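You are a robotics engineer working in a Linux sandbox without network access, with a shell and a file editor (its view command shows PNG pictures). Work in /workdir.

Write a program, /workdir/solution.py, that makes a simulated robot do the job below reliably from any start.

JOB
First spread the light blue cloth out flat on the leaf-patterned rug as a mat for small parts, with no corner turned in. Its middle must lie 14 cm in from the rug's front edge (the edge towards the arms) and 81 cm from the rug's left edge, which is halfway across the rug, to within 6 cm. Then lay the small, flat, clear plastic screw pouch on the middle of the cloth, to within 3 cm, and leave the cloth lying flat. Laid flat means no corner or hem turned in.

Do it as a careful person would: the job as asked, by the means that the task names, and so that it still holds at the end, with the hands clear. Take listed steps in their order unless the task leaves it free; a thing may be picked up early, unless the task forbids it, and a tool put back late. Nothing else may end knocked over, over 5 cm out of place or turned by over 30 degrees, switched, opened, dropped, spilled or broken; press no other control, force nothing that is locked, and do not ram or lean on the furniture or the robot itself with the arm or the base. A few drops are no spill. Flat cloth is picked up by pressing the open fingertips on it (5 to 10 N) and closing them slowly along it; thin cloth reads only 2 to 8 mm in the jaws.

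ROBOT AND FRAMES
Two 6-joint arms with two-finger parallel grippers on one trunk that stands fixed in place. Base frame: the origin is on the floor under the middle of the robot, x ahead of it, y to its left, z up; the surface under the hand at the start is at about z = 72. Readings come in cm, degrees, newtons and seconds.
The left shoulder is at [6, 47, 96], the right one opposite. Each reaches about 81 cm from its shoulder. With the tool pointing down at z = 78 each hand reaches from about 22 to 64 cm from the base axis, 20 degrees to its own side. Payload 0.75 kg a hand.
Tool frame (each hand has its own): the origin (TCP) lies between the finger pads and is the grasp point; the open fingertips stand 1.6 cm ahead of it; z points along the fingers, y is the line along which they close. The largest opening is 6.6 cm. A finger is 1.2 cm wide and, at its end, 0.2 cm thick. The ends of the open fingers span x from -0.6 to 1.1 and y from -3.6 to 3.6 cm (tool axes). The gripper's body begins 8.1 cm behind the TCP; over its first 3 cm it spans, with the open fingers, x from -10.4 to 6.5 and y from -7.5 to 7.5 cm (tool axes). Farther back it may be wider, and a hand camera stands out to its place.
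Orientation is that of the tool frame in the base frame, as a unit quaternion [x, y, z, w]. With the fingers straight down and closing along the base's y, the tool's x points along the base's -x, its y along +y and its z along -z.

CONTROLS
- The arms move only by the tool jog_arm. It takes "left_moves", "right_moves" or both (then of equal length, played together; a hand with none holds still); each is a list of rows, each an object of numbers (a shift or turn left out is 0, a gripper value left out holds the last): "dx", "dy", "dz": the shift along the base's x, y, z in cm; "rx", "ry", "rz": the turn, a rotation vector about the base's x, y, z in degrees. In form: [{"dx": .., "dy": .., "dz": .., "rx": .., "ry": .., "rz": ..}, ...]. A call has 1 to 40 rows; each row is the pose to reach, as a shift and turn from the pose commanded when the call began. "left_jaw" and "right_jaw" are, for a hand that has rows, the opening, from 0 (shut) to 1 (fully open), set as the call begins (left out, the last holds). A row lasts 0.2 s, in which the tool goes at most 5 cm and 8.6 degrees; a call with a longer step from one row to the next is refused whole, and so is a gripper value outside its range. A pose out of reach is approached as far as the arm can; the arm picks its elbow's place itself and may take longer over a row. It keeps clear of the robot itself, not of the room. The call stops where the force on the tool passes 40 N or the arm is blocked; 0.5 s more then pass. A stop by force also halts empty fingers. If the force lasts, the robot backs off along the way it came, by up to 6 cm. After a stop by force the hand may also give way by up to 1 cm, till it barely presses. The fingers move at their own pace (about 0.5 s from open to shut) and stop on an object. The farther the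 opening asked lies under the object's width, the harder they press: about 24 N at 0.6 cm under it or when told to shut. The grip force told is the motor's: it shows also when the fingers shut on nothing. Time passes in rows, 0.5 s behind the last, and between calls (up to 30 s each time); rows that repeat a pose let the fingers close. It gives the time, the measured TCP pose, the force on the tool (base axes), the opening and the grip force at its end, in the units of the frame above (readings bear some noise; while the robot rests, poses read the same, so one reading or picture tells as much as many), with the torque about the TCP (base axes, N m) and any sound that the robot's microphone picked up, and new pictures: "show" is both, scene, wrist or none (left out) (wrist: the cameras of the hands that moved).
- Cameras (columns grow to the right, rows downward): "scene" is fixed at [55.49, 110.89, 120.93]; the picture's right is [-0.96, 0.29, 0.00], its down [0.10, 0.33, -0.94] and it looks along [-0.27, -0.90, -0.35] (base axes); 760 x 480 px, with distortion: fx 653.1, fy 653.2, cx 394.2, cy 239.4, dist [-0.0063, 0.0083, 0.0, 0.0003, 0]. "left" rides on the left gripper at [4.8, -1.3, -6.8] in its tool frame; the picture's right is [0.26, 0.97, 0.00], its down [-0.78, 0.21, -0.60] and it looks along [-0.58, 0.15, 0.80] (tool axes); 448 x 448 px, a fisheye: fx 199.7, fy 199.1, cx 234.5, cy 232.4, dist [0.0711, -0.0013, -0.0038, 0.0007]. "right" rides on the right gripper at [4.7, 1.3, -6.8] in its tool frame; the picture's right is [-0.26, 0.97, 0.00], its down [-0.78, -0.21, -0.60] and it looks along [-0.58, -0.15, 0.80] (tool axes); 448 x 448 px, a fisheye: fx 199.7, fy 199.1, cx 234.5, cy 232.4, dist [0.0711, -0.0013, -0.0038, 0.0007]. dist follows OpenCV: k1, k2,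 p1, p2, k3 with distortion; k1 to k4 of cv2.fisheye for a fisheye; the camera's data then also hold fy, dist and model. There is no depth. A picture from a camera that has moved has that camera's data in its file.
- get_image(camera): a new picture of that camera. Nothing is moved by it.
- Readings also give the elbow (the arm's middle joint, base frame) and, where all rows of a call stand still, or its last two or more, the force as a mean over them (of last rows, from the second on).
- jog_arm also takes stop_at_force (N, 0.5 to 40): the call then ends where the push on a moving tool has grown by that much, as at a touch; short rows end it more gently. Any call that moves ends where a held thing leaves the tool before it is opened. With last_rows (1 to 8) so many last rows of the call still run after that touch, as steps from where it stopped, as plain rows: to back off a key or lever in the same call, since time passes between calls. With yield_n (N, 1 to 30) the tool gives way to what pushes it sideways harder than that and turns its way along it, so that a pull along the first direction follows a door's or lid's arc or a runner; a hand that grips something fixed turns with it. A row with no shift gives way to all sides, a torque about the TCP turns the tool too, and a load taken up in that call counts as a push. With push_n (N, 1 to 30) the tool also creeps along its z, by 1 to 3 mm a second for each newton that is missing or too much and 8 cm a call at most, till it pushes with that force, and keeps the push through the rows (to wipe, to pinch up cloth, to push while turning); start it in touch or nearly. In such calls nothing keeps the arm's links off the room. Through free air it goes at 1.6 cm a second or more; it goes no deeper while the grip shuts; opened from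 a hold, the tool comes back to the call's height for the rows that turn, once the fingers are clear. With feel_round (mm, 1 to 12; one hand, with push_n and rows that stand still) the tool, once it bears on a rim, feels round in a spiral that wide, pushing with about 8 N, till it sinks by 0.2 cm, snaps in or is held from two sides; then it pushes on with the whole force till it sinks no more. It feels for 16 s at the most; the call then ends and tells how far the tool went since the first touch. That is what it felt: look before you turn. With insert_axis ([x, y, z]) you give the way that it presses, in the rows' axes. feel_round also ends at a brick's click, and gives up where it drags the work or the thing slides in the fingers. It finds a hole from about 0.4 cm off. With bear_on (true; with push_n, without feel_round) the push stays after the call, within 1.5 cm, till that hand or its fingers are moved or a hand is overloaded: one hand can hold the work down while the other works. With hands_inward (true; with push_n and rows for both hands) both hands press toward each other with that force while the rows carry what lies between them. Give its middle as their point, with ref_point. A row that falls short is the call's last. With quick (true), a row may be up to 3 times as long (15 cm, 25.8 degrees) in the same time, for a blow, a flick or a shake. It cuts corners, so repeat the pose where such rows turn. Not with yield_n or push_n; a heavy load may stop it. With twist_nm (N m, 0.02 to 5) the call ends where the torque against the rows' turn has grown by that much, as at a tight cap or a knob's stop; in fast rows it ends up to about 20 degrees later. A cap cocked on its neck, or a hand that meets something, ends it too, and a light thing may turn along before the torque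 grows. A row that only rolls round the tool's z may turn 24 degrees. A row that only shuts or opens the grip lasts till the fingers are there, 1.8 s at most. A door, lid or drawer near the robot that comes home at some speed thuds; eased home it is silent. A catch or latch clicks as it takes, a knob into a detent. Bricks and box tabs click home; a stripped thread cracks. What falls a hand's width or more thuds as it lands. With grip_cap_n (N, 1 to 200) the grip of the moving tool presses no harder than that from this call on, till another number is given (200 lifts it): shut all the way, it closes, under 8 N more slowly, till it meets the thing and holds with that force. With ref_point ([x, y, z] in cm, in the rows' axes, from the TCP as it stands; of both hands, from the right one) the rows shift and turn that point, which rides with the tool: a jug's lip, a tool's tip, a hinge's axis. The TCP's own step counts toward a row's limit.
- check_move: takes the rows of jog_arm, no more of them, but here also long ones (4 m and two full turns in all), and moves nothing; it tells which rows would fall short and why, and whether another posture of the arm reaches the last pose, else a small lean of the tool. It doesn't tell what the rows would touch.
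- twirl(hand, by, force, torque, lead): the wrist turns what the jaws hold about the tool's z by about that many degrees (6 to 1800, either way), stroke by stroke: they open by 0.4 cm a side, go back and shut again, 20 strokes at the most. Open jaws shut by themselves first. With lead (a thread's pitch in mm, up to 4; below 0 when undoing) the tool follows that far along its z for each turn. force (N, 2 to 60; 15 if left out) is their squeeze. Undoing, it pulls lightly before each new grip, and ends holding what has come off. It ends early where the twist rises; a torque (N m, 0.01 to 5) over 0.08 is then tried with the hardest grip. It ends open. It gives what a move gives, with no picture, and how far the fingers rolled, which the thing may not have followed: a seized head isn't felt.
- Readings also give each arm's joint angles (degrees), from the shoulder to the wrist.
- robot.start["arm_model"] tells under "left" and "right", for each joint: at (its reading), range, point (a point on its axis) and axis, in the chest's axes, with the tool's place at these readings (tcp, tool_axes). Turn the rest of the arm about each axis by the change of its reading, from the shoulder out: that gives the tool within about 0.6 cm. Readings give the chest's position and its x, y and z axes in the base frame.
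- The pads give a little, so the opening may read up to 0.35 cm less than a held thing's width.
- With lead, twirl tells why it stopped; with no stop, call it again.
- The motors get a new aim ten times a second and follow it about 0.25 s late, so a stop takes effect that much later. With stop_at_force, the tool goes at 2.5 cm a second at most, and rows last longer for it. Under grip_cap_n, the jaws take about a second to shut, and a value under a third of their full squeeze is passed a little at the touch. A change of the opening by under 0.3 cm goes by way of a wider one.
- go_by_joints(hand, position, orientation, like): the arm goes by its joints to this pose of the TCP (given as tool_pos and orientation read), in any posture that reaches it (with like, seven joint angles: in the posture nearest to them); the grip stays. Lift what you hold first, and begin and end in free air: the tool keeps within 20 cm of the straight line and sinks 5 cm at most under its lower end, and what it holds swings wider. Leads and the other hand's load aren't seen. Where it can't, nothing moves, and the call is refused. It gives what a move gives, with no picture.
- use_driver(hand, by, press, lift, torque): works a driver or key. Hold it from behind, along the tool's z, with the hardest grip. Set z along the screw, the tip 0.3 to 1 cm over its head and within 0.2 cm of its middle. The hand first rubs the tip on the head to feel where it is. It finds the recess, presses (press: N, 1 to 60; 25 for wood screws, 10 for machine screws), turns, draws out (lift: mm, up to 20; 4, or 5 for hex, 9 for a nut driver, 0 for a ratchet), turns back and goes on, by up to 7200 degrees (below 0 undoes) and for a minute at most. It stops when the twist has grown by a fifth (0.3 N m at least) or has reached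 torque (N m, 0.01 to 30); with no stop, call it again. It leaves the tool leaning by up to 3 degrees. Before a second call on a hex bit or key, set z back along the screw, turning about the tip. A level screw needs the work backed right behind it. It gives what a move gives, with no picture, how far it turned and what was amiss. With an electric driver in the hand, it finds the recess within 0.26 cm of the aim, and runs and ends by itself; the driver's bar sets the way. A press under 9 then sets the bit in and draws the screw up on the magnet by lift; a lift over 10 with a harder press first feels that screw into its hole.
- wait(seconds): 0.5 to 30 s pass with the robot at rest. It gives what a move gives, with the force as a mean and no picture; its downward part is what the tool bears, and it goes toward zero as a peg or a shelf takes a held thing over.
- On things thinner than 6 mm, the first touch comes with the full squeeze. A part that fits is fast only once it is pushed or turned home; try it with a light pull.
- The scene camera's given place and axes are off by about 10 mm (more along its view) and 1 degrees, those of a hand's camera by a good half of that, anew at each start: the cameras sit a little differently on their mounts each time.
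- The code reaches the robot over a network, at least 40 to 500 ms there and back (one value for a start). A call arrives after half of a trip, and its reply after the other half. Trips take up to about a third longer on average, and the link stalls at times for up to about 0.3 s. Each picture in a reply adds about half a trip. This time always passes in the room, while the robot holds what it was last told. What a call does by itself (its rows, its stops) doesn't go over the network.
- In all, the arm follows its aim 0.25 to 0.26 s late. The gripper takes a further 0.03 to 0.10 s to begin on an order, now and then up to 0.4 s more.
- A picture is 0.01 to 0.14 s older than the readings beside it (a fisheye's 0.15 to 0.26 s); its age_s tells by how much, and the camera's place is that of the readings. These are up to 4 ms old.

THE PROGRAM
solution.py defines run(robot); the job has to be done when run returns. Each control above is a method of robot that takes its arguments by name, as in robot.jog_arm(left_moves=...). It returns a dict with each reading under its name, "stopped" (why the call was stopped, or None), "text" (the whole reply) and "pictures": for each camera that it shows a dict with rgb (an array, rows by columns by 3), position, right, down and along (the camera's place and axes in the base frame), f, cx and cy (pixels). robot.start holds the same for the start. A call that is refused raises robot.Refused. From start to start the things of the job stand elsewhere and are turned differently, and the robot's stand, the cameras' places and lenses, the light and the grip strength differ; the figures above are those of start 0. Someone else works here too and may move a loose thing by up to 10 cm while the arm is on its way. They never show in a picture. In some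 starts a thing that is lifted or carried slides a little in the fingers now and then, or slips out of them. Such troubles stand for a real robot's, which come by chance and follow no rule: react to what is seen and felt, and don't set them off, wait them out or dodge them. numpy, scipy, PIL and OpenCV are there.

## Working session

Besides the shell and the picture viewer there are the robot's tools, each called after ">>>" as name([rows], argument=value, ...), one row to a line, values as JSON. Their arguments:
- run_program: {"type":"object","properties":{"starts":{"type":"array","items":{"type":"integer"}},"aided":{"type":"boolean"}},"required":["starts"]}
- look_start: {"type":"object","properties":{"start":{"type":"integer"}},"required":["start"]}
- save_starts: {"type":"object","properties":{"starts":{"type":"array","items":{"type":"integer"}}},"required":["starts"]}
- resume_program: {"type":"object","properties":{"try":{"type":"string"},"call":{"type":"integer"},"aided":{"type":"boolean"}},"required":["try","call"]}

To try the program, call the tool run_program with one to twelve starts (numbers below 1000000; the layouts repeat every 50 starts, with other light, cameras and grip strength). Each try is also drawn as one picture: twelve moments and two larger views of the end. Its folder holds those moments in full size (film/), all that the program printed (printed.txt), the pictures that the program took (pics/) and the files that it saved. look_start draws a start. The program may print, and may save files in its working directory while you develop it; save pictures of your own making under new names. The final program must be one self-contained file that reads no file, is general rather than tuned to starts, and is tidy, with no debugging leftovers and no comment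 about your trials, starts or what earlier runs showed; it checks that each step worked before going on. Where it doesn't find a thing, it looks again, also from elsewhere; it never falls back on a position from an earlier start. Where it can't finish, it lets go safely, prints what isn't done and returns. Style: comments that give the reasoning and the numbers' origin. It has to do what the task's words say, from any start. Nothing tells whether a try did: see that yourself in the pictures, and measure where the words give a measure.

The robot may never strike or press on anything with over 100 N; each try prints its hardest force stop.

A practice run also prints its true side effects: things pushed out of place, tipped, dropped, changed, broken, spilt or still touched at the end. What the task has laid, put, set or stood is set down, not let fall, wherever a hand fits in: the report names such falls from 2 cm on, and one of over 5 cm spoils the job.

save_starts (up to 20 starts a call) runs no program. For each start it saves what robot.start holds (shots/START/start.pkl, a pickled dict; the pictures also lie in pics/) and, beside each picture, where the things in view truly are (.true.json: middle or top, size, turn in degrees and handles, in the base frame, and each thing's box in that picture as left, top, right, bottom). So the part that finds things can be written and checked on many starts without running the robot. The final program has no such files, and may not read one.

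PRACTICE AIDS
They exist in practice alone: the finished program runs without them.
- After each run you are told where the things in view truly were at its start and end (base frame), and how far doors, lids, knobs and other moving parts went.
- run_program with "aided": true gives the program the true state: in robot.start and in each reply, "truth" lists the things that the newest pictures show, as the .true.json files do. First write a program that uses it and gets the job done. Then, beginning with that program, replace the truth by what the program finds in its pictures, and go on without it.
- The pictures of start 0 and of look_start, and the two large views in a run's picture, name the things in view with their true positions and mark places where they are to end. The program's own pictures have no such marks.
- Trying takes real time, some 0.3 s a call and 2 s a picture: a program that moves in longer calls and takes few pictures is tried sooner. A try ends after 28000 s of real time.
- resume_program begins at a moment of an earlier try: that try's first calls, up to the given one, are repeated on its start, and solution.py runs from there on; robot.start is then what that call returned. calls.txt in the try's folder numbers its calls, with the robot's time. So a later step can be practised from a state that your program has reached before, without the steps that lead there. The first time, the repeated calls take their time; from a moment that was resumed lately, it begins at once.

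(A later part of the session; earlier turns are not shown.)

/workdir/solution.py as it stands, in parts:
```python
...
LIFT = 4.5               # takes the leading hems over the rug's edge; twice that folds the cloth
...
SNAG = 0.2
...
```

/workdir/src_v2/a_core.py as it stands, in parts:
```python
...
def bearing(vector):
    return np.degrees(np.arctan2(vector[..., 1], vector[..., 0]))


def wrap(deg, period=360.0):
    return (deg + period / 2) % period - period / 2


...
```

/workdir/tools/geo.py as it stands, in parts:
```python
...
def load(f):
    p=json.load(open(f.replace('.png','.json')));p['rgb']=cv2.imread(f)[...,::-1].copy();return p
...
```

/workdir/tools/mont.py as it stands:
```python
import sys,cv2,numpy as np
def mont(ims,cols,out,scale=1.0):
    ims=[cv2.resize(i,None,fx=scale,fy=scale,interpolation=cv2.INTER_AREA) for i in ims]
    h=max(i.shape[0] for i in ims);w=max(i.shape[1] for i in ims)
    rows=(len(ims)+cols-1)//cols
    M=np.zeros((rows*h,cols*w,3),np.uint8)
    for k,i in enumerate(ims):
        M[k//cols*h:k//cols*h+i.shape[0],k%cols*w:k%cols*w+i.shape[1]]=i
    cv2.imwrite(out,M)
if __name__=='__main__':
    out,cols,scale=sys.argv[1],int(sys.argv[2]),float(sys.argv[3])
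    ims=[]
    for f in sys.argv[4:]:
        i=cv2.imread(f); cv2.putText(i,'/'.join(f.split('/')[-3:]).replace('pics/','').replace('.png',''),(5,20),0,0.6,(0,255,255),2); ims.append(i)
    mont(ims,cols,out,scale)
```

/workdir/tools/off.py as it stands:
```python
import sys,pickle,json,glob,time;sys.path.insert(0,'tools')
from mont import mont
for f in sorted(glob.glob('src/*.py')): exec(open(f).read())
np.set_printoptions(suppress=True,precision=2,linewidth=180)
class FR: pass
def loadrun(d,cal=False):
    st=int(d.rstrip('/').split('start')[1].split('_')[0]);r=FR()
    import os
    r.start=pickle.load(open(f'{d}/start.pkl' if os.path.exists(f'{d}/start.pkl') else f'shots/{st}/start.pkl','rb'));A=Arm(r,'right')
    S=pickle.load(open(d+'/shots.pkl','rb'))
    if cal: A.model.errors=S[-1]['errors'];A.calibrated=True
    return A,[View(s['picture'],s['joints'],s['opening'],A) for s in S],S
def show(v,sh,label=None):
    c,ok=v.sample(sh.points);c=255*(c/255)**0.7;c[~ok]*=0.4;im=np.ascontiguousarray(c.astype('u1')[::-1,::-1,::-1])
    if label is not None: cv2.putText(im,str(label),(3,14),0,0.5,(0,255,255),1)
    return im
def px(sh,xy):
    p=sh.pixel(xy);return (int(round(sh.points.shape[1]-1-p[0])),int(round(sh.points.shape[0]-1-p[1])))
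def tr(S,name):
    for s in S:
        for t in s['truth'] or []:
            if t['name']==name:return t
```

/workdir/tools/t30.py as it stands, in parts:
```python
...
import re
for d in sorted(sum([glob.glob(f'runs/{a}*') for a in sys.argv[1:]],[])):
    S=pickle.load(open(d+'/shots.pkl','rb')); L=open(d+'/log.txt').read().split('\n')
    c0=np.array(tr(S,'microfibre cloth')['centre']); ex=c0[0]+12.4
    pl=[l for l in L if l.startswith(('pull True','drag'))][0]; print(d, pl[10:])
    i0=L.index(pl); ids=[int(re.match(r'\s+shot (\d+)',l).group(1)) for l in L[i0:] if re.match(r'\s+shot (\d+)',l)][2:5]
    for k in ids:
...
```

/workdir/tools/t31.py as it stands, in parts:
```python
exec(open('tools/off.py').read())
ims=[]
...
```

>>> run_program(starts=[1,10,32,2,5,11,17,18,20,22,24,25], aided=true)

```text
start 1: the program ran to its end; ended at 118 s after 62 calls; force stops 0; side effects: none; picture: runs/018_start1/film.png
truly, at the start (base frame, cm): microfibre cloth middle [42.2, -18.2, 72.1]; rug front top [66.0, -17.0, 72.4], turned -90.0 degrees; screw bag middle [29.5, -55.0, 72.2], turned 67.0 degrees; computer mouse middle [70.4, -60.9, 74.1], turned -94.0 degrees
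truly, at the end (base frame, cm): microfibre cloth middle [65.5, -29.4, 72.5]; rug front top [66.0, -17.0, 72.4], turned -90.0 degrees; screw bag middle [29.5, -55.0, 72.2], turned 67.0 degrees; blue brush middle [32.0, 41.3, 72.3], turned -82.0 degrees; plastic spudger middle [36.0, 41.0, 72.2], turned -94.0 degrees; alcohol pad middle [44.0, 40.0, 73.4], turned -90.0 degrees; computer mouse middle [70.4, -60.9, 74.1], turned -94.0 degrees
truly, parts that move: laptop lid turns from 0 (shut) to 130 (open) degrees: -0 at the start, -0 to -0 on the way, -0 at the end; near controller right stick turns from -22 (shut) to 22 (open) degrees: -0 at the start, -0 to -0 on the way, -0 at the end; near controller left stick turns from -22 (shut) to 22 (open) degrees: -0 at the start, -0 to -0 on the way, -0 at the end; fan rotor turns from 0 (shut) to 360 (open) degrees: -0 at the start, -0 to -0 on the way, -0 at the end
Not done: the cloth is not spread in its place and the pouch not laid on it (x).

start 10: the program ran to its end; ended at 109 s after 63 calls; force stops 0; side effects: none; picture: runs/018_start10/film.png
truly, at the start (base frame, cm): microfibre cloth middle [37.2, -18.2, 72.1]; rug front top [61.0, -17.0, 72.4], turned -90.0 degrees; screw bag middle [33.6, -57.0, 72.2], turned -33.0 degrees; dropper cap middle [69.3, 18.8, 78.9], turned 0.0 degrees; oil bottle middle [69.3, 18.8, 75.5], turned 0.0 degrees; alcohol pad middle [39.0, 40.0, 73.4], turned -90.0 degrees
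truly, at the end (base frame, cm): microfibre cloth middle [61.2, -30.1, 72.5]; rug front top [61.0, -17.0, 72.4], turned -90.0 degrees; screw bag middle [33.6, -57.0, 72.2], turned -33.0 degrees; alcohol pad middle [39.0, 40.0, 73.4], turned -90.0 degrees; plastic spudger middle [31.0, 41.0, 72.2], turned -94.0 degrees; blue brush middle [27.0, 41.3, 72.3], turned -82.0 degrees; computer mouse middle [65.4, -60.9, 74.1], turned -94.0 degrees; solid state drive middle [37.0, -90.0, 72.7], turned -92.0 degrees
truly, parts that move: laptop lid turns from 0 (shut) to 130 (open) degrees: -0 at the start, -0 to -0 on the way, -0 at the end; board power button slides from 0 (shut) to 1 (open) mm: -0 at the start, -0 to -0 on the way, -0 at the end; near controller right stick turns from -22 (shut) to 22 (open) degrees: -0 at the start, -0 to -0 on the way, -0 at the end; fan rotor turns from 0 (shut) to 360 (open) degrees: -0 at the start, -0 to -0 on the way, -0 at the end; near controller left stick turns from -22 (shut) to 22 (open) degrees: -0 at the start, -0 to -0 on the way, -0 at the end
solution.py:1202: RuntimeWarning: invalid value encountered in arccos
  note(f"    t={self.reply['time']:.0f} n={len(poses)} tips={p} low={self.lowest():.2f} lean={np.degrees(np.arccos(-a[2,2])):.0f} roll={np.degrees(np.arcsin(a[2,1])):.1f} yaw={bearing(a[:2,1])-90:.0f} lag={rp-self.aim[0]} F={np.array(self.reading('ft_force'))} w={self.opening()} {t or ''} {r or ''}")
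Not done: the cloth is not spread in its place and the pouch not laid on it (x).

start 32: the program ran to its end; ended at 120 s after 63 calls; force stops 0; side effects: none; picture: runs/018_start32/film.png
truly, at the start (base frame, cm): microfibre cloth middle [42.2, -18.2, 72.1]; rug front top [66.0, -17.0, 72.4], turned -90.0 degrees; screw bag middle [40.5, -49.2, 72.2], turned 73.0 degrees
truly, at the end (base frame, cm): microfibre cloth middle [66.5, -30.2, 72.5]; rug front top [66.0, -17.0, 72.4], turned -90.0 degrees; screw bag middle [40.5, -49.2, 72.2], turned 73.0 degrees; blue brush middle [32.0, 41.3, 72.3], turned -82.0 degrees; plastic spudger middle [36.0, 41.0, 72.2], turned -94.0 degrees; alcohol pad middle [44.0, 40.0, 73.4], turned -90.0 degrees; computer mouse middle [70.4, -60.9, 74.1], turned -94.0 degrees; solid state drive middle [42.0, -90.0, 72.7], turned -92.0 degrees
truly, parts that move: laptop lid turns from 0 (shut) to 130 (open) degrees: -0 at the start, -0 to -0 on the way, -0 at the end; board power button slides from 0 (shut) to 1 (open) mm: -0 at the start, -0 to -0 on the way, -0 at the end; fan rotor turns from 0 (shut) to 360 (open) degrees: -0 at the start, -0 to -0 on the way, -0 at the end; near controller right stick turns from -22 (shut) to 22 (open) degrees: -0 at the start, -0 to -0 on the way, -0 at the end
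Not done: the cloth is not spread in its place and the pouch not laid on it (x).

start 2: the program ran to its end; ended at 127 s after 65 calls; force stops 0; side effects: none; picture: runs/018_start2/film.png
truly, at the start (base frame, cm): microfibre cloth middle [37.2, -23.2, 72.1]; rug front top [61.0, -22.0, 72.4], turned -90.0 degrees; screw bag middle [36.1, -54.9, 72.2], turned -31.0 degrees; blue brush middle [27.0, 36.3, 72.3], turned -82.0 degrees; alcohol pad middle [39.0, 35.0, 73.4], turned -90.0 degrees; plastic spudger middle [31.0, 36.0, 72.2], turned -94.0 degrees; dropper cap middle [69.3, 13.8, 78.9], turned 0.0 degrees
truly, at the end (base frame, cm): microfibre cloth middle [61.1, -35.9, 72.5]; rug front top [61.0, -22.0, 72.4], turned -90.0 degrees; screw bag middle [36.1, -54.9, 72.2], turned -31.0 degrees; alcohol pad middle [39.0, 35.0, 73.4], turned -90.0 degrees; plastic spudger middle [31.0, 36.0, 72.2], turned -94.0 degrees; blue brush middle [27.0, 36.3, 72.3], turned -82.0 degrees; computer mouse middle [65.4, -65.9, 74.1], turned -94.0 degrees; star pillow middle [56.3, 59.5, 75.5]
truly, parts that move: laptop lid turns from 0 (shut) to 130 (open) degrees: -0 at the start, -0 to -0 on the way, -0 at the end; board power button slides from 0 (shut) to 1 (open) mm: -0 at the start, -0 to -0 on the way, -0 at the end; front fan screw turns from 0 (shut) to 1800 (open) degrees: -0 at the start, -0 to -0 on the way, -0 at the end; near controller right stick turns from -22 (shut) to 22 (open) degrees: -0 at the start, -0 to -0 on the way, -0 at the end; right fan screw turns from 0 (shut) to 1800 (open) degrees: -0 at the start, -0 to -0 on the way, -0 at the end; fan rotor turns from 0 (shut) to 360 (open) degrees: -0 at the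 start, -0 to -0 on the way, -0 at the end
Not done: the cloth is not spread in its place and the pouch not laid on it (x).

start 5: the program ran to its end; ended at 107 s after 64 calls; force stops 0; side effects: none; picture: runs/018_start5/film.png
truly, at the start (base frame, cm): microfibre cloth middle [37.1, -28.2, 72.1]; rug front top [61.0, -27.0, 72.4], turned -90.0 degrees; screw bag middle [25.8, -51.2, 72.2], turned 104.0 degrees; blue brush middle [27.0, 31.3, 72.3], turned -82.0 degrees; alcohol pad middle [39.0, 30.0, 73.4], turned -90.0 degrees; plastic spudger middle [31.0, 31.0, 72.2], turned -94.0 degrees; dropper cap middle [69.3, 8.8, 78.9], turned 0.0 degrees
truly, at the end (base frame, cm): microfibre cloth middle [60.7, -41.2, 72.7]; rug front top [61.0, -27.0, 72.4], turned -90.0 degrees; screw bag middle [25.8, -51.2, 72.2], turned 104.0 degrees; alcohol pad middle [39.0, 30.0, 73.4], turned -90.0 degrees; plastic spudger middle [31.0, 31.0, 72.2], turned -94.0 degrees; blue brush middle [27.0, 31.3, 72.3], turned -82.0 degrees; computer mouse middle [65.4, -70.9, 74.1], turned -94.0 degrees; star pillow middle [56.3, 54.5, 75.5]
truly, parts that move: laptop lid turns from 0 (shut) to 130 (open) degrees: -0 at the start, -0 to -0 on the way, -0 at the end; near controller right stick turns from -22 (shut) to 22 (open) degrees: -0 at the start, -0 to -0 on the way, -0 at the end; near controller left stick turns from -22 (shut) to 22 (open) degrees: -0 at the start, -0 to -0 on the way, -0 at the end; board power button slides from 0 (shut) to 1 (open) mm: -0 at the start, -0 to -0 on the way, -0 at the end; right fan screw turns from 0 (shut) to 1800 (open) degrees: -0 at the start, -0 to -0 on the way, -0 at the end; fan rotor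 turns from 0 (shut) to 360 (open) degrees: -0 at the start, -0 to -0 on the way, -0 at the end
Not done: the cloth is not spread in its place and the pouch not laid on it (x).

start 11: the program ran to its end; ended at 126 s after 63 calls; force stops 0; side effects: none; picture: runs/018_start11/film.png
truly, at the start (base frame, cm): microfibre cloth middle [37.2, -23.2, 72.1]; screw bag middle [33.2, -59.5, 72.2], turned 153.0 degrees; alcohol pad middle [39.0, 35.0, 73.4], turned -90.0 degrees; dropper cap middle [69.3, 13.8, 78.9], turned 0.0 degrees; plastic spudger middle [31.0, 36.0, 72.2], turned -94.0 degrees; blue brush middle [27.0, 36.3, 72.3], turned -82.0 degrees; oil bottle middle [69.3, 13.8, 75.5], turned 0.0 degrees
truly, at the end (base frame, cm): microfibre cloth middle [60.7, -33.6, 72.5]; screw bag middle [33.2, -59.5, 72.2], turned 153.0 degrees; alcohol pad middle [39.0, 35.0, 73.4], turned -90.0 degrees; plastic spudger middle [31.0, 36.0, 72.2], turned -94.0 degrees; blue brush middle [27.0, 36.3, 72.3], turned -82.0 degrees; computer mouse middle [65.4, -65.9, 74.1], turned -94.0 degrees; star pillow middle [56.3, 59.5, 75.5]
truly, parts that move: laptop lid turns from 0 (shut) to 130 (open) degrees: -0 at the start, -0 to -0 on the way, -0 at the end; board power button slides from 0 (shut) to 1 (open) mm: -0 at the start, -0 to -0 on the way, -0 at the end; front fan screw turns from 0 (shut) to 1800 (open) degrees: -0 at the start, -0 to -0 on the way, -0 at the end; right fan screw turns from 0 (shut) to 1800 (open) degrees: -0 at the start, -0 to -0 on the way, -0 at the end; near controller right stick turns from -22 (shut) to 22 (open) degrees: -0 at the start, -0 to -0 on the way, -0 at the end; near controller left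 stick turns from -22 (shut) to 22 (open) degrees: -0 at the start, -0 to -0 on the way, -0 at the end; fan rotor turns from 0 (shut) to 360 (open) degrees: -0 at the start, -0 to -0 on the way, -0 at the end
Not done: the cloth is not spread in its place and the pouch not laid on it (x).

start 17: the program ran to its end; ended at 112 s after 65 calls; force stops 0; side effects: none; picture: runs/018_start17/film.png
truly, at the start (base frame, cm): microfibre cloth middle [37.2, -23.2, 72.1]; rug front top [61.0, -22.0, 72.4], turned -90.0 degrees; screw bag middle [32.0, -67.2, 72.2], turned -51.0 degrees; dropper cap middle [69.3, 13.8, 78.9], turned 0.0 degrees; oil bottle middle [69.3, 13.8, 75.5], turned 0.0 degrees; alcohol pad middle [39.0, 35.0, 73.4], turned -90.0 degrees; memory module middle [84.4, -38.6, 91.6], turned -88.0 degrees; computer mouse middle [65.4, -65.9, 74.1], turned -94.0 degrees; blue brush middle [27.0, 36.3, 72.3], turned -82.0 degrees; plastic spudger middle [31.0, 36.0, 72.2], turned -94.0 degrees; laptop lid middle [84.3, -31.4, 89.9], turned to -0.0 degrees (shut 0.0, open 130.0)
truly, at the end (base frame, cm): microfibre cloth middle [60.9, -33.9, 72.7]; rug front top [61.0, -22.0, 72.4], turned -90.0 degrees; screw bag middle [32.0, -67.2, 72.2], turned -51.0 degrees; alcohol pad middle [39.0, 35.0, 73.4], turned -90.0 degrees; plastic spudger middle [31.0, 36.0, 72.2], turned -94.0 degrees; blue brush middle [27.0, 36.3, 72.3], turned -82.0 degrees; computer mouse middle [65.4, -65.9, 74.1], turned -94.0 degrees; star pillow middle [56.3, 59.5, 75.5]
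truly, parts that move: laptop lid turns from 0 (shut) to 130 (open) degrees: -0 at the start, -0 to -0 on the way, -0 at the end; near controller right stick turns from -22 (shut) to 22 (open) degrees: -0 at the start, -0 to -0 on the way, -0 at the end; near controller left stick turns from -22 (shut) to 22 (open) degrees: -0 at the start, -0 to -0 on the way, -0 at the end; fan rotor turns from 0 (shut) to 360 (open) degrees: -0 at the start, -0 to -0 on the way, -0 at the end
Not done: the cloth is not spread in its place and the pouch not laid on it (x).

start 18: the program ran to its end; ended at 120 s after 63 calls; force stops 0; side effects: none; picture: runs/018_start18/film.png
truly, at the start (base frame, cm): microfibre cloth middle [37.2, -18.2, 72.1]; rug front top [61.0, -17.0, 72.4], turned -90.0 degrees; screw bag middle [44.9, -59.5, 72.2], turned 75.0 degrees; dropper cap middle [69.3, 18.8, 78.9], turned 0.0 degrees; oil bottle middle [69.3, 18.8, 75.5], turned 0.0 degrees; alcohol pad middle [39.0, 40.0, 73.4], turned -90.0 degrees
truly, at the end (base frame, cm): microfibre cloth middle [60.7, -31.5, 72.8]; rug front top [61.0, -17.0, 72.4], turned -90.0 degrees; screw bag middle [44.9, -59.5, 72.2], turned 75.0 degrees; alcohol pad middle [39.0, 40.0, 73.4], turned -90.0 degrees; plastic spudger middle [31.0, 41.0, 72.2], turned -94.0 degrees; blue brush middle [27.0, 41.3, 72.3], turned -82.0 degrees; computer mouse middle [65.4, -60.9, 74.1], turned -94.0 degrees; solid state drive middle [37.0, -90.0, 72.7], turned -92.0 degrees
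truly, parts that move: laptop lid turns from 0 (shut) to 130 (open) degrees: -0 at the start, -0 to -0 on the way, -0 at the end; near controller right stick turns from -22 (shut) to 22 (open) degrees: -0 at the start, -0 to -0 on the way, -0 at the end; near controller left stick turns from -22 (shut) to 22 (open) degrees: -0 at the start, -0 to -0 on the way, -0 at the end; fan rotor turns from 0 (shut) to 360 (open) degrees: -0 at the start, -0 to -0 on the way, -0 at the end
Not done: the cloth is not spread in its place and the pouch not laid on it (x).

start 20: the program ran to its end; ended at 140 s after 63 calls; force stops 0; side effects: none; picture: runs/018_start20/film.png
truly, at the start (base frame, cm): microfibre cloth middle [37.2, -28.2, 72.1]; rug front top [61.0, -27.0, 72.4], turned -90.0 degrees; screw bag middle [36.9, -64.1, 72.2], turned -122.0 degrees; blue brush middle [27.0, 31.3, 72.3], turned -82.0 degrees; alcohol pad middle [39.0, 30.0, 73.4], turned -90.0 degrees; plastic spudger middle [31.0, 31.0, 72.2], turned -94.0 degrees; dropper cap middle [69.3, 8.8, 78.9], turned 0.0 degrees
truly, at the end (base frame, cm): microfibre cloth middle [61.5, -39.2, 72.8]; rug front top [61.0, -27.0, 72.4], turned -90.0 degrees; screw bag middle [36.9, -64.1, 72.2], turned -122.0 degrees; alcohol pad middle [39.0, 30.0, 73.4], turned -90.0 degrees; plastic spudger middle [31.0, 31.0, 72.2], turned -94.0 degrees; blue brush middle [27.0, 31.3, 72.3], turned -82.0 degrees; star pillow middle [56.3, 54.5, 75.5]; computer mouse middle [65.4, -70.9, 74.1], turned -94.0 degrees
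truly, parts that move: laptop lid turns from 0 (shut) to 130 (open) degrees: -0 at the start, -0 to -0 on the way, -0 at the end; near controller right stick turns from -22 (shut) to 22 (open) degrees: -0 at the start, -0 to -0 on the way, -0 at the end; near controller left stick turns from -22 (shut) to 22 (open) degrees: -0 at the start, -0 to -0 on the way, -0 at the end; fan rotor turns from 0 (shut) to 360 (open) degrees: -0 at the start, -0 to -0 on the way, -0 at the end
Not done: the cloth is not spread in its place and the pouch not laid on it (x).

start 22: the program ran to its end; ended at 108 s after 64 calls; force stops 0; side effects: none; picture: runs/018_start22/film.png
truly, at the start (base frame, cm): microfibre cloth middle [37.2, -28.2, 72.1]; rug front top [61.0, -27.0, 72.4], turned -90.0 degrees; screw bag middle [36.9, -43.9, 72.2], turned -127.0 degrees; blue brush middle [27.0, 31.3, 72.3], turned -82.0 degrees; alcohol pad middle [39.0, 30.0, 73.4], turned -90.0 degrees; plastic spudger middle [31.0, 31.0, 72.2], turned -94.0 degrees; dropper cap middle [69.3, 8.8, 78.9], turned 0.0 degrees; oil bottle middle [69.3, 8.8, 75.5], turned 0.0 degrees
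truly, at the end (base frame, cm): microfibre cloth middle [61.0, -41.2, 72.8]; rug front top [61.0, -27.0, 72.4], turned -90.0 degrees; screw bag middle [36.9, -43.9, 72.2], turned -127.0 degrees; alcohol pad middle [39.0, 30.0, 73.4], turned -90.0 degrees; plastic spudger middle [31.0, 31.0, 72.2], turned -94.0 degrees; blue brush middle [27.0, 31.3, 72.3], turned -82.0 degrees; computer mouse middle [65.4, -70.9, 74.1], turned -94.0 degrees; star pillow middle [56.3, 54.5, 75.5]
truly, parts that move: laptop lid turns from 0 (shut) to 130 (open) degrees: -0 at the start, -0 to -0 on the way, -0 at the end; near controller right stick turns from -22 (shut) to 22 (open) degrees: -0 at the start, -0 to -0 on the way, -0 at the end; near controller left stick turns from -22 (shut) to 22 (open) degrees: -0 at the start, -0 to -0 on the way, -0 at the end; board power button slides from 0 (shut) to 1 (open) mm: -0 at the start, -0 to -0 on the way, -0 at the end; fan rotor turns from 0 (shut) to 360 (open) degrees: -0 at the start, -0 to -0 on the way, -0 at the end
Not done: the cloth is not spread in its place and the pouch not laid on it (x).

start 24: the program ran to its end; ended at 107 s after 64 calls; force stops 0; side effects: none; picture: runs/018_start24/film.png
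truly, at the start (base frame, cm): microfibre cloth middle [32.2, -28.2, 72.1]; rug front top [56.0, -27.0, 72.4], turned -90.0 degrees; screw bag middle [26.6, -50.7, 72.2], turned -86.0 degrees; alcohol pad middle [34.0, 30.0, 73.4], turned -90.0 degrees; blue brush middle [22.0, 31.3, 72.3], turned -82.0 degrees; plastic spudger middle [26.0, 31.0, 72.2], turned -94.0 degrees; dropper cap middle [64.3, 8.8, 78.9], turned 0.0 degrees; oil bottle middle [64.3, 8.8, 75.5], turned 0.0 degrees
truly, at the end (base frame, cm): microfibre cloth middle [56.3, -38.2, 72.8]; rug front top [56.0, -27.0, 72.4], turned -90.0 degrees; screw bag middle [26.6, -50.7, 72.2], turned -86.0 degrees; alcohol pad middle [34.0, 30.0, 73.4], turned -90.0 degrees; plastic spudger middle [26.0, 31.0, 72.2], turned -94.0 degrees; blue brush middle [22.0, 31.3, 72.3], turned -82.0 degrees; computer mouse middle [60.4, -70.9, 74.1], turned -94.0 degrees; star pillow middle [51.3, 54.5, 75.5]
truly, parts that move: laptop lid turns from 0 (shut) to 130 (open) degrees: -0 at the start, -0 to -0 on the way, -0 at the end; fan rotor turns from 0 (shut) to 360 (open) degrees: -0 at the start, -0 to -0 on the way, -0 at the end; near controller right stick turns from -22 (shut) to 22 (open) degrees: -0 at the start, -0 to -0 on the way, -0 at the end; near controller left stick turns from -22 (shut) to 22 (open) degrees: -0 at the start, -0 to -0 on the way, -0 at the end
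Not done: the cloth is not spread in its place and the pouch not laid on it (x).

start 25: the program ran to its end; ended at 128 s after 66 calls; force stops 0; side effects: none; picture: runs/018_start25/film.png
truly, at the start (base frame, cm): microfibre cloth middle [37.2, -23.2, 72.1]; rug front top [61.0, -22.0, 72.4], turned -90.0 degrees; screw bag middle [40.1, -44.2, 72.2], turned -6.0 degrees; dropper cap middle [69.3, 13.8, 78.9], turned 0.0 degrees; oil bottle middle [69.3, 13.8, 75.5], turned 0.0 degrees; alcohol pad middle [39.0, 35.0, 73.4], turned -90.0 degrees; plastic spudger middle [31.0, 36.0, 72.2], turned -94.0 degrees; blue brush middle [27.0, 36.3, 72.3], turned -82.0 degrees; dropper cap middle [76.8, 24.6, 79.1], turned -20.0 degrees; berry flavour bottle middle [76.8, 24.6, 75.6], turned -20.0 degrees; long black lead middle [73.1, 28.6, 72.6]
truly, at the end (base frame, cm): microfibre cloth middle [61.6, -35.2, 72.8]; rug front top [61.0, -22.0, 72.4], turned -90.0 degrees; screw bag middle [40.1, -44.2, 72.2], turned -6.0 degrees; alcohol pad middle [39.0, 35.0, 73.4], turned -90.0 degrees; plastic spudger middle [31.0, 36.0, 72.2], turned -94.0 degrees; blue brush middle [27.0, 36.3, 72.3], turned -82.0 degrees; computer mouse middle [65.4, -65.9, 74.1], turned -94.0 degrees; star pillow middle [56.3, 59.5, 75.5]
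truly, parts that move: laptop lid turns from 0 (shut) to 130 (open) degrees: -0 at the start, -0 to -0 on the way, -0 at the end; board power button slides from 0 (shut) to 1 (open) mm: -0 at the start, -0 to -0 on the way, -0 at the end; front fan screw turns from 0 (shut) to 1800 (open) degrees: -0 at the start, -0 to -0 on the way, -0 at the end; near controller left stick turns from -22 (shut) to 22 (open) degrees: -0 at the start, -0 to -0 on the way, -0 at the end; near controller right stick turns from -22 (shut) to 22 (open) degrees: -0 at the start, -0 to -0 on the way, -0 at the end; right fan screw turns from 0 (shut) to 1800 (open) degrees: -0 at the start, -0 to -0 on the way, -0 at the end; fan rotor turns from 0 (shut) to 360 (open) degrees: -0 at the start, -0 to -0 on the way, -0 at the end
Not done: the cloth is not spread in its place and the pouch not laid on it (x).
```

```bash
cd /workdir && sed -i 's/np.arccos(-a\[2,2\])/np.arccos(min(1,-a[2,2]))/' exp/dbg.py && cat > tools/t33.py <<'EOF'
exec(open('tools/off.py').read())
import re
for d in sorted(sum([glob.glob(f'runs/{a}*') for a in sys.argv[1:]],[])):
    S=pickle.load(open(d+'/shots.pkl','rb')); L=open(d+'/log.txt').read().split('\n')
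    c0=np.array(tr(S,'microfibre cloth')['centre']); ex=c0[0]+12.4
    pl=[l for l in L if l.startswith('pull True')][0]; var=re.sub(r"[{}':]|VARIANT|LEAST_",'',L[0]) if L[0].startswith('VARIANT') else ''
    i0=L.index(pl); ids=[]
    for l in L[i0:]:
        m=re.match(r'\s+shot (\d+)',l)
        if m: ids.append(int(m.group(1)))
        if l.startswith('SEEN'): seen=l.split(']')[1].split()[1]; break
    out=''
    for k in ids[2:4]:
        t=[t for t in S[k]['truth'] if t['name']=='microfibre cloth'][0]; c=np.array(t['corners']); r=c-[ex,c0[1],72]
        out+=' | z%.1f c1(%.1f %.1f) sl%.0f'%(r[0,2],r[1,0],r[1,2],90-abs(wrap(bearing(c[1]-c[0]),180)))
    t=[t for t in S[ids[-1]]['truth'] if t['name']=='microfibre cloth'][0]; c=np.array(t['corners'])
    print(d[5:],var,'lean',pl.split()[-1],out,'| end',np.linalg.norm(c-np.roll(c,1,0),axis=1).round(1),t['top_z'],'seen',seen)
EOF
python3 tools/t33.py 018
```

```text
018_start1  LIFT 3.5, RAMP 0.8, SLANT 42, SNAG 0.4 lean 38.0  | z3.7 c1(-4.4 0.1) sl21 | z5.1 c1(-0.1 0.5) sl33 | end [14.2 14.5 14.8 14.7] 73.2 seen 0.3
018_start10  LIFT 3.5, RAMP 0.8, SLANT 42, SNAG 0.4 lean 38.0  | z4.1 c1(-4.0 0.1) sl22 | z4.8 c1(0.9 0.5) sl30 | end [14.4 14.6 14.7 14.7] 73.1 seen 0.3
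018_start11  LIFT 6.5, RAMP 1.2 lean 28.5  | z6.8 c1(-3.0 0.1) sl16 | z7.8 c1(0.3 0.5) sl35 | end [14.5 14.4 14.7 14.8] 73.1 seen 0.3
018_start17  LIFT 6.5, RAMP 1.2 lean 38.0  | z6.6 c1(-1.7 0.1) sl8 | z7.4 c1(-2.7 2.1) sl47 | end [14.2 14.6 10.1 14.8] 73.8 seen 4.7
018_start18  LIFT 6.5, RAMP 1.2 lean 38.0  | z6.4 c1(-2.1 0.1) sl11 | z7.5 c1(0.0 1.1) sl34 | end [14.5 14.6 10.9  9.8] 74.0 seen 4.9
018_start2  LIFT 3.5, RAMP 0.8, SLANT 42, SNAG 0.4 lean 28.5  | z5.4 c1(-3.2 0.1) sl14 | z6.1 c1(0.8 0.5) sl23 | end [14.5 14.5 14.7 14.8] 73.5 seen 0.2
018_start20  LIFT 8, RAMP 1.5, SLANT 42, SNAG 0.4 lean 33.25  | z8.3 c1(-1.2 0.1) sl12 | z9.2 c1(3.4 0.5) sl24 | end [15.7 14.4 14.8  8.1] 74.0 seen 6.7
018_start22  LIFT 8, RAMP 1.5, SLANT 42, SNAG 0.4 lean 28.5  | z7.9 c1(-1.5 0.1) sl13 | z9.1 c1(0.7 0.9) sl36 | end [14.3 10.9  9.3 14.6] 74.0 seen 5.3
018_start24  LIFT 8, RAMP 1.5, SLANT 42, SNAG 0.4 lean 28.5  | z8.6 c1(-1.3 0.1) sl11 | z9.8 c1(2.4 0.5) sl37 | end [17.7 14.5 14.7  4.6] 73.7 seen 10.2
018_start25  LIFT 8, RAMP 1.5, SLANT 42, SNAG 0.4 lean 33.25  | z8.2 c1(-1.9 0.1) sl15 | z9.8 c1(3.4 0.5) sl23 | end [12.2 14.4 14.7  9.6] 73.7 seen 5.1
018_start32  LIFT 3.5, RAMP 0.8, SLANT 42, SNAG 0.4 lean 38.0  | z3.7 c1(-3.5 0.1) sl16 | z4.7 c1(0.8 0.5) sl26 | end [14.1 14.4 14.7 14.7] 73.1 seen 0.6
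018_start5  LIFT 6.5, RAMP 1.2 lean 28.5  | z7.0 c1(-1.2 0.1) sl7 | z7.8 c1(3.3 0.6) sl17 | end [15.  13.3 14.6  9.2] 73.9 seen 5.4
```

```bash
cd /workdir && cat > exp/v.py <<'EOF'
ONLY_DRAG = True
LEAST_SLANT=42; SNAG=0.4
A_=dict(LIFT=1.0); B_=dict(LIFT=1.8); C_=dict(LIFT=2.6)
VARIANTS={1:A_,17:A_,5:A_,22:A_, 10:B_,18:B_,20:B_,24:B_, 32:C_,25:C_,27:C_,28:C_}
EOF
cat src/*.py exp/dbg.py exp/v.py > solution.py; python3 -c "import solution"
```

```text
(no output)
```

>>> run_program(starts=[1,17,5,22,10,18,20,24,32,25,27,28], aided=true)

```text
start 1: the program ran to its end; ended at 118 s after 62 calls; force stops 0; side effects: none; picture: runs/019_start1/film.png
truly, at the start (base frame, cm): microfibre cloth middle [42.2, -18.2, 72.1]; rug front top [66.0, -17.0, 72.4], turned -90.0 degrees; screw bag middle [29.5, -55.0, 72.2], turned 67.0 degrees; computer mouse middle [70.4, -60.9, 74.1], turned -94.0 degrees
truly, at the end (base frame, cm): microfibre cloth middle [65.5, -29.5, 72.5]; rug front top [66.0, -17.0, 72.4], turned -90.0 degrees; screw bag middle [29.5, -55.0, 72.2], turned 67.0 degrees; blue brush middle [32.0, 41.3, 72.3], turned -82.0 degrees; plastic spudger middle [36.0, 41.0, 72.2], turned -94.0 degrees; alcohol pad middle [44.0, 40.0, 73.4], turned -90.0 degrees; computer mouse middle [70.4, -60.9, 74.1], turned -94.0 degrees
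truly, parts that move: laptop lid turns from 0 (shut) to 130 (open) degrees: -0 at the start, -0 to -0 on the way, -0 at the end; near controller right stick turns from -22 (shut) to 22 (open) degrees: -0 at the start, -0 to -0 on the way, -0 at the end; near controller left stick turns from -22 (shut) to 22 (open) degrees: -0 at the start, -0 to -0 on the way, -0 at the end; fan rotor turns from 0 (shut) to 360 (open) degrees: -0 at the start, -0 to -0 on the way, -0 at the end
Not done: the cloth is not spread in its place and the pouch not laid on it (x).

start 17: the program ran to its end; ended at 110 s after 64 calls; force stops 0; side effects: none; picture: runs/019_start17/film.png
truly, at the start (base frame, cm): microfibre cloth middle [37.2, -23.2, 72.1]; rug front top [61.0, -22.0, 72.4], turned -90.0 degrees; screw bag middle [32.0, -67.2, 72.2], turned -51.0 degrees; dropper cap middle [69.3, 13.8, 78.9], turned 0.0 degrees; oil bottle middle [69.3, 13.8, 75.5], turned 0.0 degrees; alcohol pad middle [39.0, 35.0, 73.4], turned -90.0 degrees; memory module middle [84.4, -38.6, 91.6], turned -88.0 degrees; computer mouse middle [65.4, -65.9, 74.1], turned -94.0 degrees; blue brush middle [27.0, 36.3, 72.3], turned -82.0 degrees; plastic spudger middle [31.0, 36.0, 72.2], turned -94.0 degrees; laptop lid middle [84.3, -31.4, 89.9], turned to -0.0 degrees (shut 0.0, open 130.0)
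truly, at the end (base frame, cm): microfibre cloth middle [61.1, -33.9, 72.5]; rug front top [61.0, -22.0, 72.4], turned -90.0 degrees; screw bag middle [32.0, -67.2, 72.2], turned -51.0 degrees; alcohol pad middle [39.0, 35.0, 73.4], turned -90.0 degrees; plastic spudger middle [31.0, 36.0, 72.2], turned -94.0 degrees; blue brush middle [27.0, 36.3, 72.3], turned -82.0 degrees; computer mouse middle [65.4, -65.9, 74.1], turned -94.0 degrees; star pillow middle [56.3, 59.5, 75.5]
truly, parts that move: laptop lid turns from 0 (shut) to 130 (open) degrees: -0 at the start, -0 to -0 on the way, -0 at the end; near controller right stick turns from -22 (shut) to 22 (open) degrees: -0 at the start, -0 to -0 on the way, -0 at the end; near controller left stick turns from -22 (shut) to 22 (open) degrees: -0 at the start, -0 to -0 on the way, -0 at the end; fan rotor turns from 0 (shut) to 360 (open) degrees: -0 at the start, -0 to -0 on the way, -0 at the end
Not done: the cloth is not spread in its place and the pouch not laid on it (x).

start 5: the program ran to its end; ended at 112 s after 65 calls; force stops 0; side effects: none; picture: runs/019_start5/film.png
truly, at the start (base frame, cm): microfibre cloth middle [37.1, -28.2, 72.1]; rug front top [61.0, -27.0, 72.4], turned -90.0 degrees; screw bag middle [25.8, -51.2, 72.2], turned 104.0 degrees; blue brush middle [27.0, 31.3, 72.3], turned -82.0 degrees; alcohol pad middle [39.0, 30.0, 73.4], turned -90.0 degrees; plastic spudger middle [31.0, 31.0, 72.2], turned -94.0 degrees; dropper cap middle [69.3, 8.8, 78.9], turned 0.0 degrees
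truly, at the end (base frame, cm): microfibre cloth middle [60.5, -40.2, 72.5]; rug front top [61.0, -27.0, 72.4], turned -90.0 degrees; screw bag middle [25.8, -51.2, 72.2], turned 104.0 degrees; alcohol pad middle [39.0, 30.0, 73.4], turned -90.0 degrees; plastic spudger middle [31.0, 31.0, 72.2], turned -94.0 degrees; blue brush middle [27.0, 31.3, 72.3], turned -82.0 degrees; computer mouse middle [65.4, -70.9, 74.1], turned -94.0 degrees; star pillow middle [56.3, 54.5, 75.5]
truly, parts that move: laptop lid turns from 0 (shut) to 130 (open) degrees: -0 at the start, -0 to -0 on the way, -0 at the end; near controller right stick turns from -22 (shut) to 22 (open) degrees: -0 at the start, -0 to -0 on the way, -0 at the end; near controller left stick turns from -22 (shut) to 22 (open) degrees: -0 at the start, -0 to -0 on the way, -0 at the end; board power button slides from 0 (shut) to 1 (open) mm: -0 at the start, -0 to -0 on the way, -0 at the end; right fan screw turns from 0 (shut) to 1800 (open) degrees: -0 at the start, -0 to -0 on the way, -0 at the end; fan rotor turns from 0 (shut) to 360 (open) degrees: -0 at the start, -0 to -0 on the way, -0 at the end
Not done: the cloth is not spread in its place and the pouch not laid on it (x).

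start 22: the program ran to its end; ended at 109 s after 64 calls; force stops 0; side effects: none; picture: runs/019_start22/film.png
truly, at the start (base frame, cm): microfibre cloth middle [37.2, -28.2, 72.1]; rug front top [61.0, -27.0, 72.4], turned -90.0 degrees; screw bag middle [36.9, -43.9, 72.2], turned -127.0 degrees; blue brush middle [27.0, 31.3, 72.3], turned -82.0 degrees; alcohol pad middle [39.0, 30.0, 73.4], turned -90.0 degrees; plastic spudger middle [31.0, 31.0, 72.2], turned -94.0 degrees; dropper cap middle [69.3, 8.8, 78.9], turned 0.0 degrees; oil bottle middle [69.3, 8.8, 75.5], turned 0.0 degrees
truly, at the end (base frame, cm): microfibre cloth middle [61.2, -40.4, 72.5]; rug front top [61.0, -27.0, 72.4], turned -90.0 degrees; screw bag middle [36.9, -43.9, 72.2], turned -127.0 degrees; alcohol pad middle [39.0, 30.0, 73.4], turned -90.0 degrees; plastic spudger middle [31.0, 31.0, 72.2], turned -94.0 degrees; blue brush middle [27.0, 31.3, 72.3], turned -82.0 degrees; computer mouse middle [65.4, -70.9, 74.1], turned -94.0 degrees; star pillow middle [56.3, 54.5, 75.5]
truly, parts that move: laptop lid turns from 0 (shut) to 130 (open) degrees: -0 at the start, -0 to -0 on the way, -0 at the end; near controller right stick turns from -22 (shut) to 22 (open) degrees: -0 at the start, -0 to -0 on the way, -0 at the end; near controller left stick turns from -22 (shut) to 22 (open) degrees: -0 at the start, -0 to -0 on the way, -0 at the end; board power button slides from 0 (shut) to 1 (open) mm: -0 at the start, -0 to -0 on the way, -0 at the end; fan rotor turns from 0 (shut) to 360 (open) degrees: -0 at the start, -0 to -0 on the way, -0 at the end
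Not done: the cloth is not spread in its place and the pouch not laid on it (x).

start 10: the program ran to its end; ended at 108 s after 63 calls; force stops 0; side effects: none; picture: runs/019_start10/film.png
truly, at the start (base frame, cm): microfibre cloth middle [37.2, -18.2, 72.1]; rug front top [61.0, -17.0, 72.4], turned -90.0 degrees; screw bag middle [33.6, -57.0, 72.2], turned -33.0 degrees; dropper cap middle [69.3, 18.8, 78.9], turned 0.0 degrees; oil bottle middle [69.3, 18.8, 75.5], turned 0.0 degrees; alcohol pad middle [39.0, 40.0, 73.4], turned -90.0 degrees
truly, at the end (base frame, cm): microfibre cloth middle [61.0, -31.0, 72.5]; rug front top [61.0, -17.0, 72.4], turned -90.0 degrees; screw bag middle [33.6, -57.0, 72.2], turned -33.0 degrees; alcohol pad middle [39.0, 40.0, 73.4], turned -90.0 degrees; plastic spudger middle [31.0, 41.0, 72.2], turned -94.0 degrees; blue brush middle [27.0, 41.3, 72.3], turned -82.0 degrees; computer mouse middle [65.4, -60.9, 74.1], turned -94.0 degrees; solid state drive middle [37.0, -90.0, 72.7], turned -92.0 degrees
truly, parts that move: laptop lid turns from 0 (shut) to 130 (open) degrees: -0 at the start, -0 to -0 on the way, -0 at the end; board power button slides from 0 (shut) to 1 (open) mm: -0 at the start, -0 to -0 on the way, -0 at the end; near controller right stick turns from -22 (shut) to 22 (open) degrees: -0 at the start, -0 to -0 on the way, -0 at the end; fan rotor turns from 0 (shut) to 360 (open) degrees: -0 at the start, -0 to -0 on the way, -0 at the end
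Not done: the cloth is not spread in its place and the pouch not laid on it (x).

start 18: the program ran to its end; ended at 120 s after 63 calls; force stops 0; side effects: none; picture: runs/019_start18/film.png
truly, at the start (base frame, cm): microfibre cloth middle [37.2, -18.2, 72.1]; rug front top [61.0, -17.0, 72.4], turned -90.0 degrees; screw bag middle [44.9, -59.5, 72.2], turned 75.0 degrees; dropper cap middle [69.3, 18.8, 78.9], turned 0.0 degrees; oil bottle middle [69.3, 18.8, 75.5], turned 0.0 degrees; alcohol pad middle [39.0, 40.0, 73.4], turned -90.0 degrees
truly, at the end (base frame, cm): microfibre cloth middle [61.3, -29.6, 72.7]; rug front top [61.0, -17.0, 72.4], turned -90.0 degrees; screw bag middle [44.9, -59.5, 72.2], turned 75.0 degrees; alcohol pad middle [39.0, 40.0, 73.4], turned -90.0 degrees; plastic spudger middle [31.0, 41.0, 72.2], turned -94.0 degrees; blue brush middle [27.0, 41.3, 72.3], turned -82.0 degrees; computer mouse middle [65.4, -60.9, 74.1], turned -94.0 degrees; solid state drive middle [37.0, -90.0, 72.7], turned -92.0 degrees
truly, parts that move: laptop lid turns from 0 (shut) to 130 (open) degrees: -0 at the start, -0 to -0 on the way, -0 at the end; near controller right stick turns from -22 (shut) to 22 (open) degrees: -0 at the start, -0 to -0 on the way, -0 at the end; near controller left stick turns from -22 (shut) to 22 (open) degrees: -0 at the start, -0 to -0 on the way, -0 at the end
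Not done: the cloth is not spread in its place and the pouch not laid on it (x).

start 20: the program ran to its end; ended at 146 s after 66 calls; force stops 0; side effects: none; picture: runs/019_start20/film.png
truly, at the start (base frame, cm): microfibre cloth middle [37.2, -28.2, 72.1]; rug front top [61.0, -27.0, 72.4], turned -90.0 degrees; screw bag middle [36.9, -64.1, 72.2], turned -122.0 degrees; blue brush middle [27.0, 31.3, 72.3], turned -82.0 degrees; alcohol pad middle [39.0, 30.0, 73.4], turned -90.0 degrees; plastic spudger middle [31.0, 31.0, 72.2], turned -94.0 degrees; dropper cap middle [69.3, 8.8, 78.9], turned 0.0 degrees
truly, at the end (base frame, cm): microfibre cloth middle [61.0, -41.5, 72.5]; rug front top [61.0, -27.0, 72.4], turned -90.0 degrees; screw bag middle [36.9, -64.1, 72.2], turned -122.0 degrees; alcohol pad middle [39.0, 30.0, 73.4], turned -90.0 degrees; plastic spudger middle [31.0, 31.0, 72.2], turned -94.0 degrees; blue brush middle [27.0, 31.3, 72.3], turned -82.0 degrees; star pillow middle [56.3, 54.5, 75.5]; computer mouse middle [65.4, -70.9, 74.1], turned -94.0 degrees
truly, parts that move: laptop lid turns from 0 (shut) to 130 (open) degrees: -0 at the start, -0 to -0 on the way, -0 at the end; near controller right stick turns from -22 (shut) to 22 (open) degrees: -0 at the start, -0 to -0 on the way, -0 at the end; near controller left stick turns from -22 (shut) to 22 (open) degrees: -0 at the start, -0 to -0 on the way, -0 at the end; fan rotor turns from 0 (shut) to 360 (open) degrees: -0 at the start, -0 to -0 on the way, -0 at the end
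Not done: the cloth is not spread in its place and the pouch not laid on it (x).

start 24: the program ran to its end; ended at 108 s after 66 calls; force stops 0; side effects: none; picture: runs/019_start24/film.png
truly, at the start (base frame, cm): microfibre cloth middle [32.2, -28.2, 72.1]; rug front top [56.0, -27.0, 72.4], turned -90.0 degrees; screw bag middle [26.6, -50.7, 72.2], turned -86.0 degrees; alcohol pad middle [34.0, 30.0, 73.4], turned -90.0 degrees; blue brush middle [22.0, 31.3, 72.3], turned -82.0 degrees; plastic spudger middle [26.0, 31.0, 72.2], turned -94.0 degrees; dropper cap middle [64.3, 8.8, 78.9], turned 0.0 degrees; oil bottle middle [64.3, 8.8, 75.5], turned 0.0 degrees
truly, at the end (base frame, cm): microfibre cloth middle [55.7, -39.2, 72.5]; rug front top [56.0, -27.0, 72.4], turned -90.0 degrees; screw bag middle [26.6, -50.7, 72.2], turned -86.0 degrees; alcohol pad middle [34.0, 30.0, 73.4], turned -90.0 degrees; plastic spudger middle [26.0, 31.0, 72.2], turned -94.0 degrees; blue brush middle [22.0, 31.3, 72.3], turned -82.0 degrees; computer mouse middle [60.4, -70.9, 74.1], turned -94.0 degrees; star pillow middle [51.3, 54.5, 75.5]
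truly, parts that move: laptop lid turns from 0 (shut) to 130 (open) degrees: -0 at the start, -0 to -0 on the way, -0 at the end; fan rotor turns from 0 (shut) to 360 (open) degrees: -0 at the start, -0 to -0 on the way, -0 at the end; near controller right stick turns from -22 (shut) to 22 (open) degrees: -0 at the start, -0 to -0 on the way, -0 at the end; near controller left stick turns from -22 (shut) to 22 (open) degrees: -0 at the start, -0 to -0 on the way, -0 at the end
Not done: the cloth is not spread in its place and the pouch not laid on it (x).

start 32: the program ran to its end; ended at 119 s after 63 calls; force stops 0; side effects: none; picture: runs/019_start32/film.png
truly, at the start (base frame, cm): microfibre cloth middle [42.2, -18.2, 72.1]; rug front top [66.0, -17.0, 72.4], turned -90.0 degrees; screw bag middle [40.5, -49.2, 72.2], turned 73.0 degrees
truly, at the end (base frame, cm): microfibre cloth middle [65.5, -29.5, 72.5]; rug front top [66.0, -17.0, 72.4], turned -90.0 degrees; screw bag middle [40.5, -49.2, 72.2], turned 73.0 degrees; blue brush middle [32.0, 41.3, 72.3], turned -82.0 degrees; plastic spudger middle [36.0, 41.0, 72.2], turned -94.0 degrees; alcohol pad middle [44.0, 40.0, 73.4], turned -90.0 degrees; computer mouse middle [70.4, -60.9, 74.1], turned -94.0 degrees; solid state drive middle [42.0, -90.0, 72.7], turned -92.0 degrees
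truly, parts that move: laptop lid turns from 0 (shut) to 130 (open) degrees: -0 at the start, -0 to -0 on the way, -0 at the end; board power button slides from 0 (shut) to 1 (open) mm: -0 at the start, -0 to -0 on the way, -0 at the end; fan rotor turns from 0 (shut) to 360 (open) degrees: -0 at the start, -0 to -0 on the way, -0 at the end; near controller right stick turns from -22 (shut) to 22 (open) degrees: -0 at the start, -0 to -0 on the way, -0 at the end; near controller left stick turns from -22 (shut) to 22 (open) degrees: -0 at the start, -0 to -0 on the way, -0 at the end
Not done: the cloth is not spread in its place and the pouch not laid on it (x).

start 25: the program ran to its end; ended at 126 s after 65 calls; force stops 0; side effects: none; picture: runs/019_start25/film.png
truly, at the start (base frame, cm): microfibre cloth middle [37.2, -23.2, 72.1]; rug front top [61.0, -22.0, 72.4], turned -90.0 degrees; screw bag middle [40.1, -44.2, 72.2], turned -6.0 degrees; dropper cap middle [69.3, 13.8, 78.9], turned 0.0 degrees; oil bottle middle [69.3, 13.8, 75.5], turned 0.0 degrees; alcohol pad middle [39.0, 35.0, 73.4], turned -90.0 degrees; plastic spudger middle [31.0, 36.0, 72.2], turned -94.0 degrees; blue brush middle [27.0, 36.3, 72.3], turned -82.0 degrees; dropper cap middle [76.8, 24.6, 79.1], turned -20.0 degrees; berry flavour bottle middle [76.8, 24.6, 75.6], turned -20.0 degrees; long black lead middle [73.1, 28.6, 72.6]
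truly, at the end (base frame, cm): microfibre cloth middle [61.2, -36.7, 72.5]; rug front top [61.0, -22.0, 72.4], turned -90.0 degrees; screw bag middle [40.1, -44.2, 72.2], turned -6.0 degrees; alcohol pad middle [39.0, 35.0, 73.4], turned -90.0 degrees; plastic spudger middle [31.0, 36.0, 72.2], turned -94.0 degrees; blue brush middle [27.0, 36.3, 72.3], turned -82.0 degrees; computer mouse middle [65.4, -65.9, 74.1], turned -94.0 degrees; star pillow middle [56.3, 59.5, 75.5]
truly, parts that move: laptop lid turns from 0 (shut) to 130 (open) degrees: -0 at the start, -0 to -0 on the way, -0 at the end; board power button slides from 0 (shut) to 1 (open) mm: -0 at the start, -0 to -0 on the way, -0 at the end; front fan screw turns from 0 (shut) to 1800 (open) degrees: -0 at the start, -0 to -0 on the way, -0 at the end; near controller left stick turns from -22 (shut) to 22 (open) degrees: -0 at the start, -0 to -0 on the way, -0 at the end; near controller right stick turns from -22 (shut) to 22 (open) degrees: -0 at the start, -0 to -0 on the way, -0 at the end; right fan screw turns from 0 (shut) to 1800 (open) degrees: -0 at the start, -0 to -0 on the way, -0 at the end; fan rotor turns from 0 (shut) to 360 (open) degrees: -0 at the start, -0 to -0 on the way, -0 at the end
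Not done: the cloth is not spread in its place and the pouch not laid on it (x).

start 27: the program ran to its end; ended at 113 s after 63 calls; force stops 0; side effects: none; picture: runs/019_start27/film.png
truly, at the start (base frame, cm): microfibre cloth middle [37.2, -23.2, 72.1]; screw bag middle [33.8, -48.0, 72.2], turned 84.0 degrees; computer mouse middle [65.4, -65.9, 74.1], turned -94.0 degrees
truly, at the end (base frame, cm): microfibre cloth middle [61.2, -34.7, 72.5]; screw bag middle [33.8, -48.0, 72.2], turned 84.0 degrees; alcohol pad middle [39.0, 35.0, 73.4], turned -90.0 degrees; plastic spudger middle [31.0, 36.0, 72.2], turned -94.0 degrees; blue brush middle [27.0, 36.3, 72.3], turned -82.0 degrees; computer mouse middle [65.4, -65.9, 74.1], turned -94.0 degrees; star pillow middle [56.3, 59.5, 75.5]
truly, parts that move: laptop lid turns from 0 (shut) to 130 (open) degrees: -0 at the start, -0 to -0 on the way, -0 at the end; board power button slides from 0 (shut) to 1 (open) mm: -0 at the start, -0 to -0 on the way, -0 at the end; front fan screw turns from 0 (shut) to 1800 (open) degrees: -0 at the start, -0 to -0 on the way, -0 at the end; right fan screw turns from 0 (shut) to 1800 (open) degrees: -0 at the start, -0 to -0 on the way, -0 at the end; near controller right stick turns from -22 (shut) to 22 (open) degrees: -0 at the start, -0 to -0 on the way, -0 at the end; near controller left stick turns from -22 (shut) to 22 (open) degrees: -0 at the start, -0 to -0 on the way, -0 at the end; fan rotor turns from 0 (shut) to 360 (open) degrees: -0 at the start, -0 to -0 on the way, -0 at the end
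Not done: the cloth is not spread in its place and the pouch not laid on it (x).

start 28: the program ran to its end; ended at 129 s after 65 calls; force stops 0; side effects: none; picture: runs/019_start28/film.png
truly, at the start (base frame, cm): microfibre cloth middle [37.2, -18.2, 72.1]; rug front top [61.0, -17.0, 72.4], turned -90.0 degrees; screw bag middle [46.6, -42.9, 72.2], turned -57.0 degrees; alcohol pad middle [39.0, 40.0, 73.4], turned -90.0 degrees; dropper cap middle [69.3, 18.8, 78.9], turned 0.0 degrees; blue brush middle [27.0, 41.3, 72.3], turned -82.0 degrees; plastic spudger middle [31.0, 41.0, 72.2], turned -94.0 degrees; oil bottle middle [69.3, 18.8, 75.5], turned 0.0 degrees
truly, at the end (base frame, cm): microfibre cloth middle [61.2, -29.0, 72.5]; rug front top [61.0, -17.0, 72.4], turned -90.0 degrees; screw bag middle [46.6, -42.9, 72.2], turned -57.0 degrees; alcohol pad middle [39.0, 40.0, 73.4], turned -90.0 degrees; plastic spudger middle [31.0, 41.0, 72.2], turned -94.0 degrees; blue brush middle [27.0, 41.3, 72.3], turned -82.0 degrees; computer mouse middle [65.4, -60.9, 74.1], turned -94.0 degrees
truly, parts that move: laptop lid turns from 0 (shut) to 130 (open) degrees: -0 at the start, -0 to -0 on the way, -0 at the end; near controller right stick turns from -22 (shut) to 22 (open) degrees: -0 at the start, -0 to -0 on the way, -0 at the end; near controller left stick turns from -22 (shut) to 22 (open) degrees: -0 at the start, -0 to -0 on the way, -0 at the end; fan rotor turns from 0 (shut) to 360 (open) degrees: -0 at the start, -0 to -0 on the way, -0 at the end
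Not done: the cloth is not spread in its place and the pouch not laid on it (x).
```

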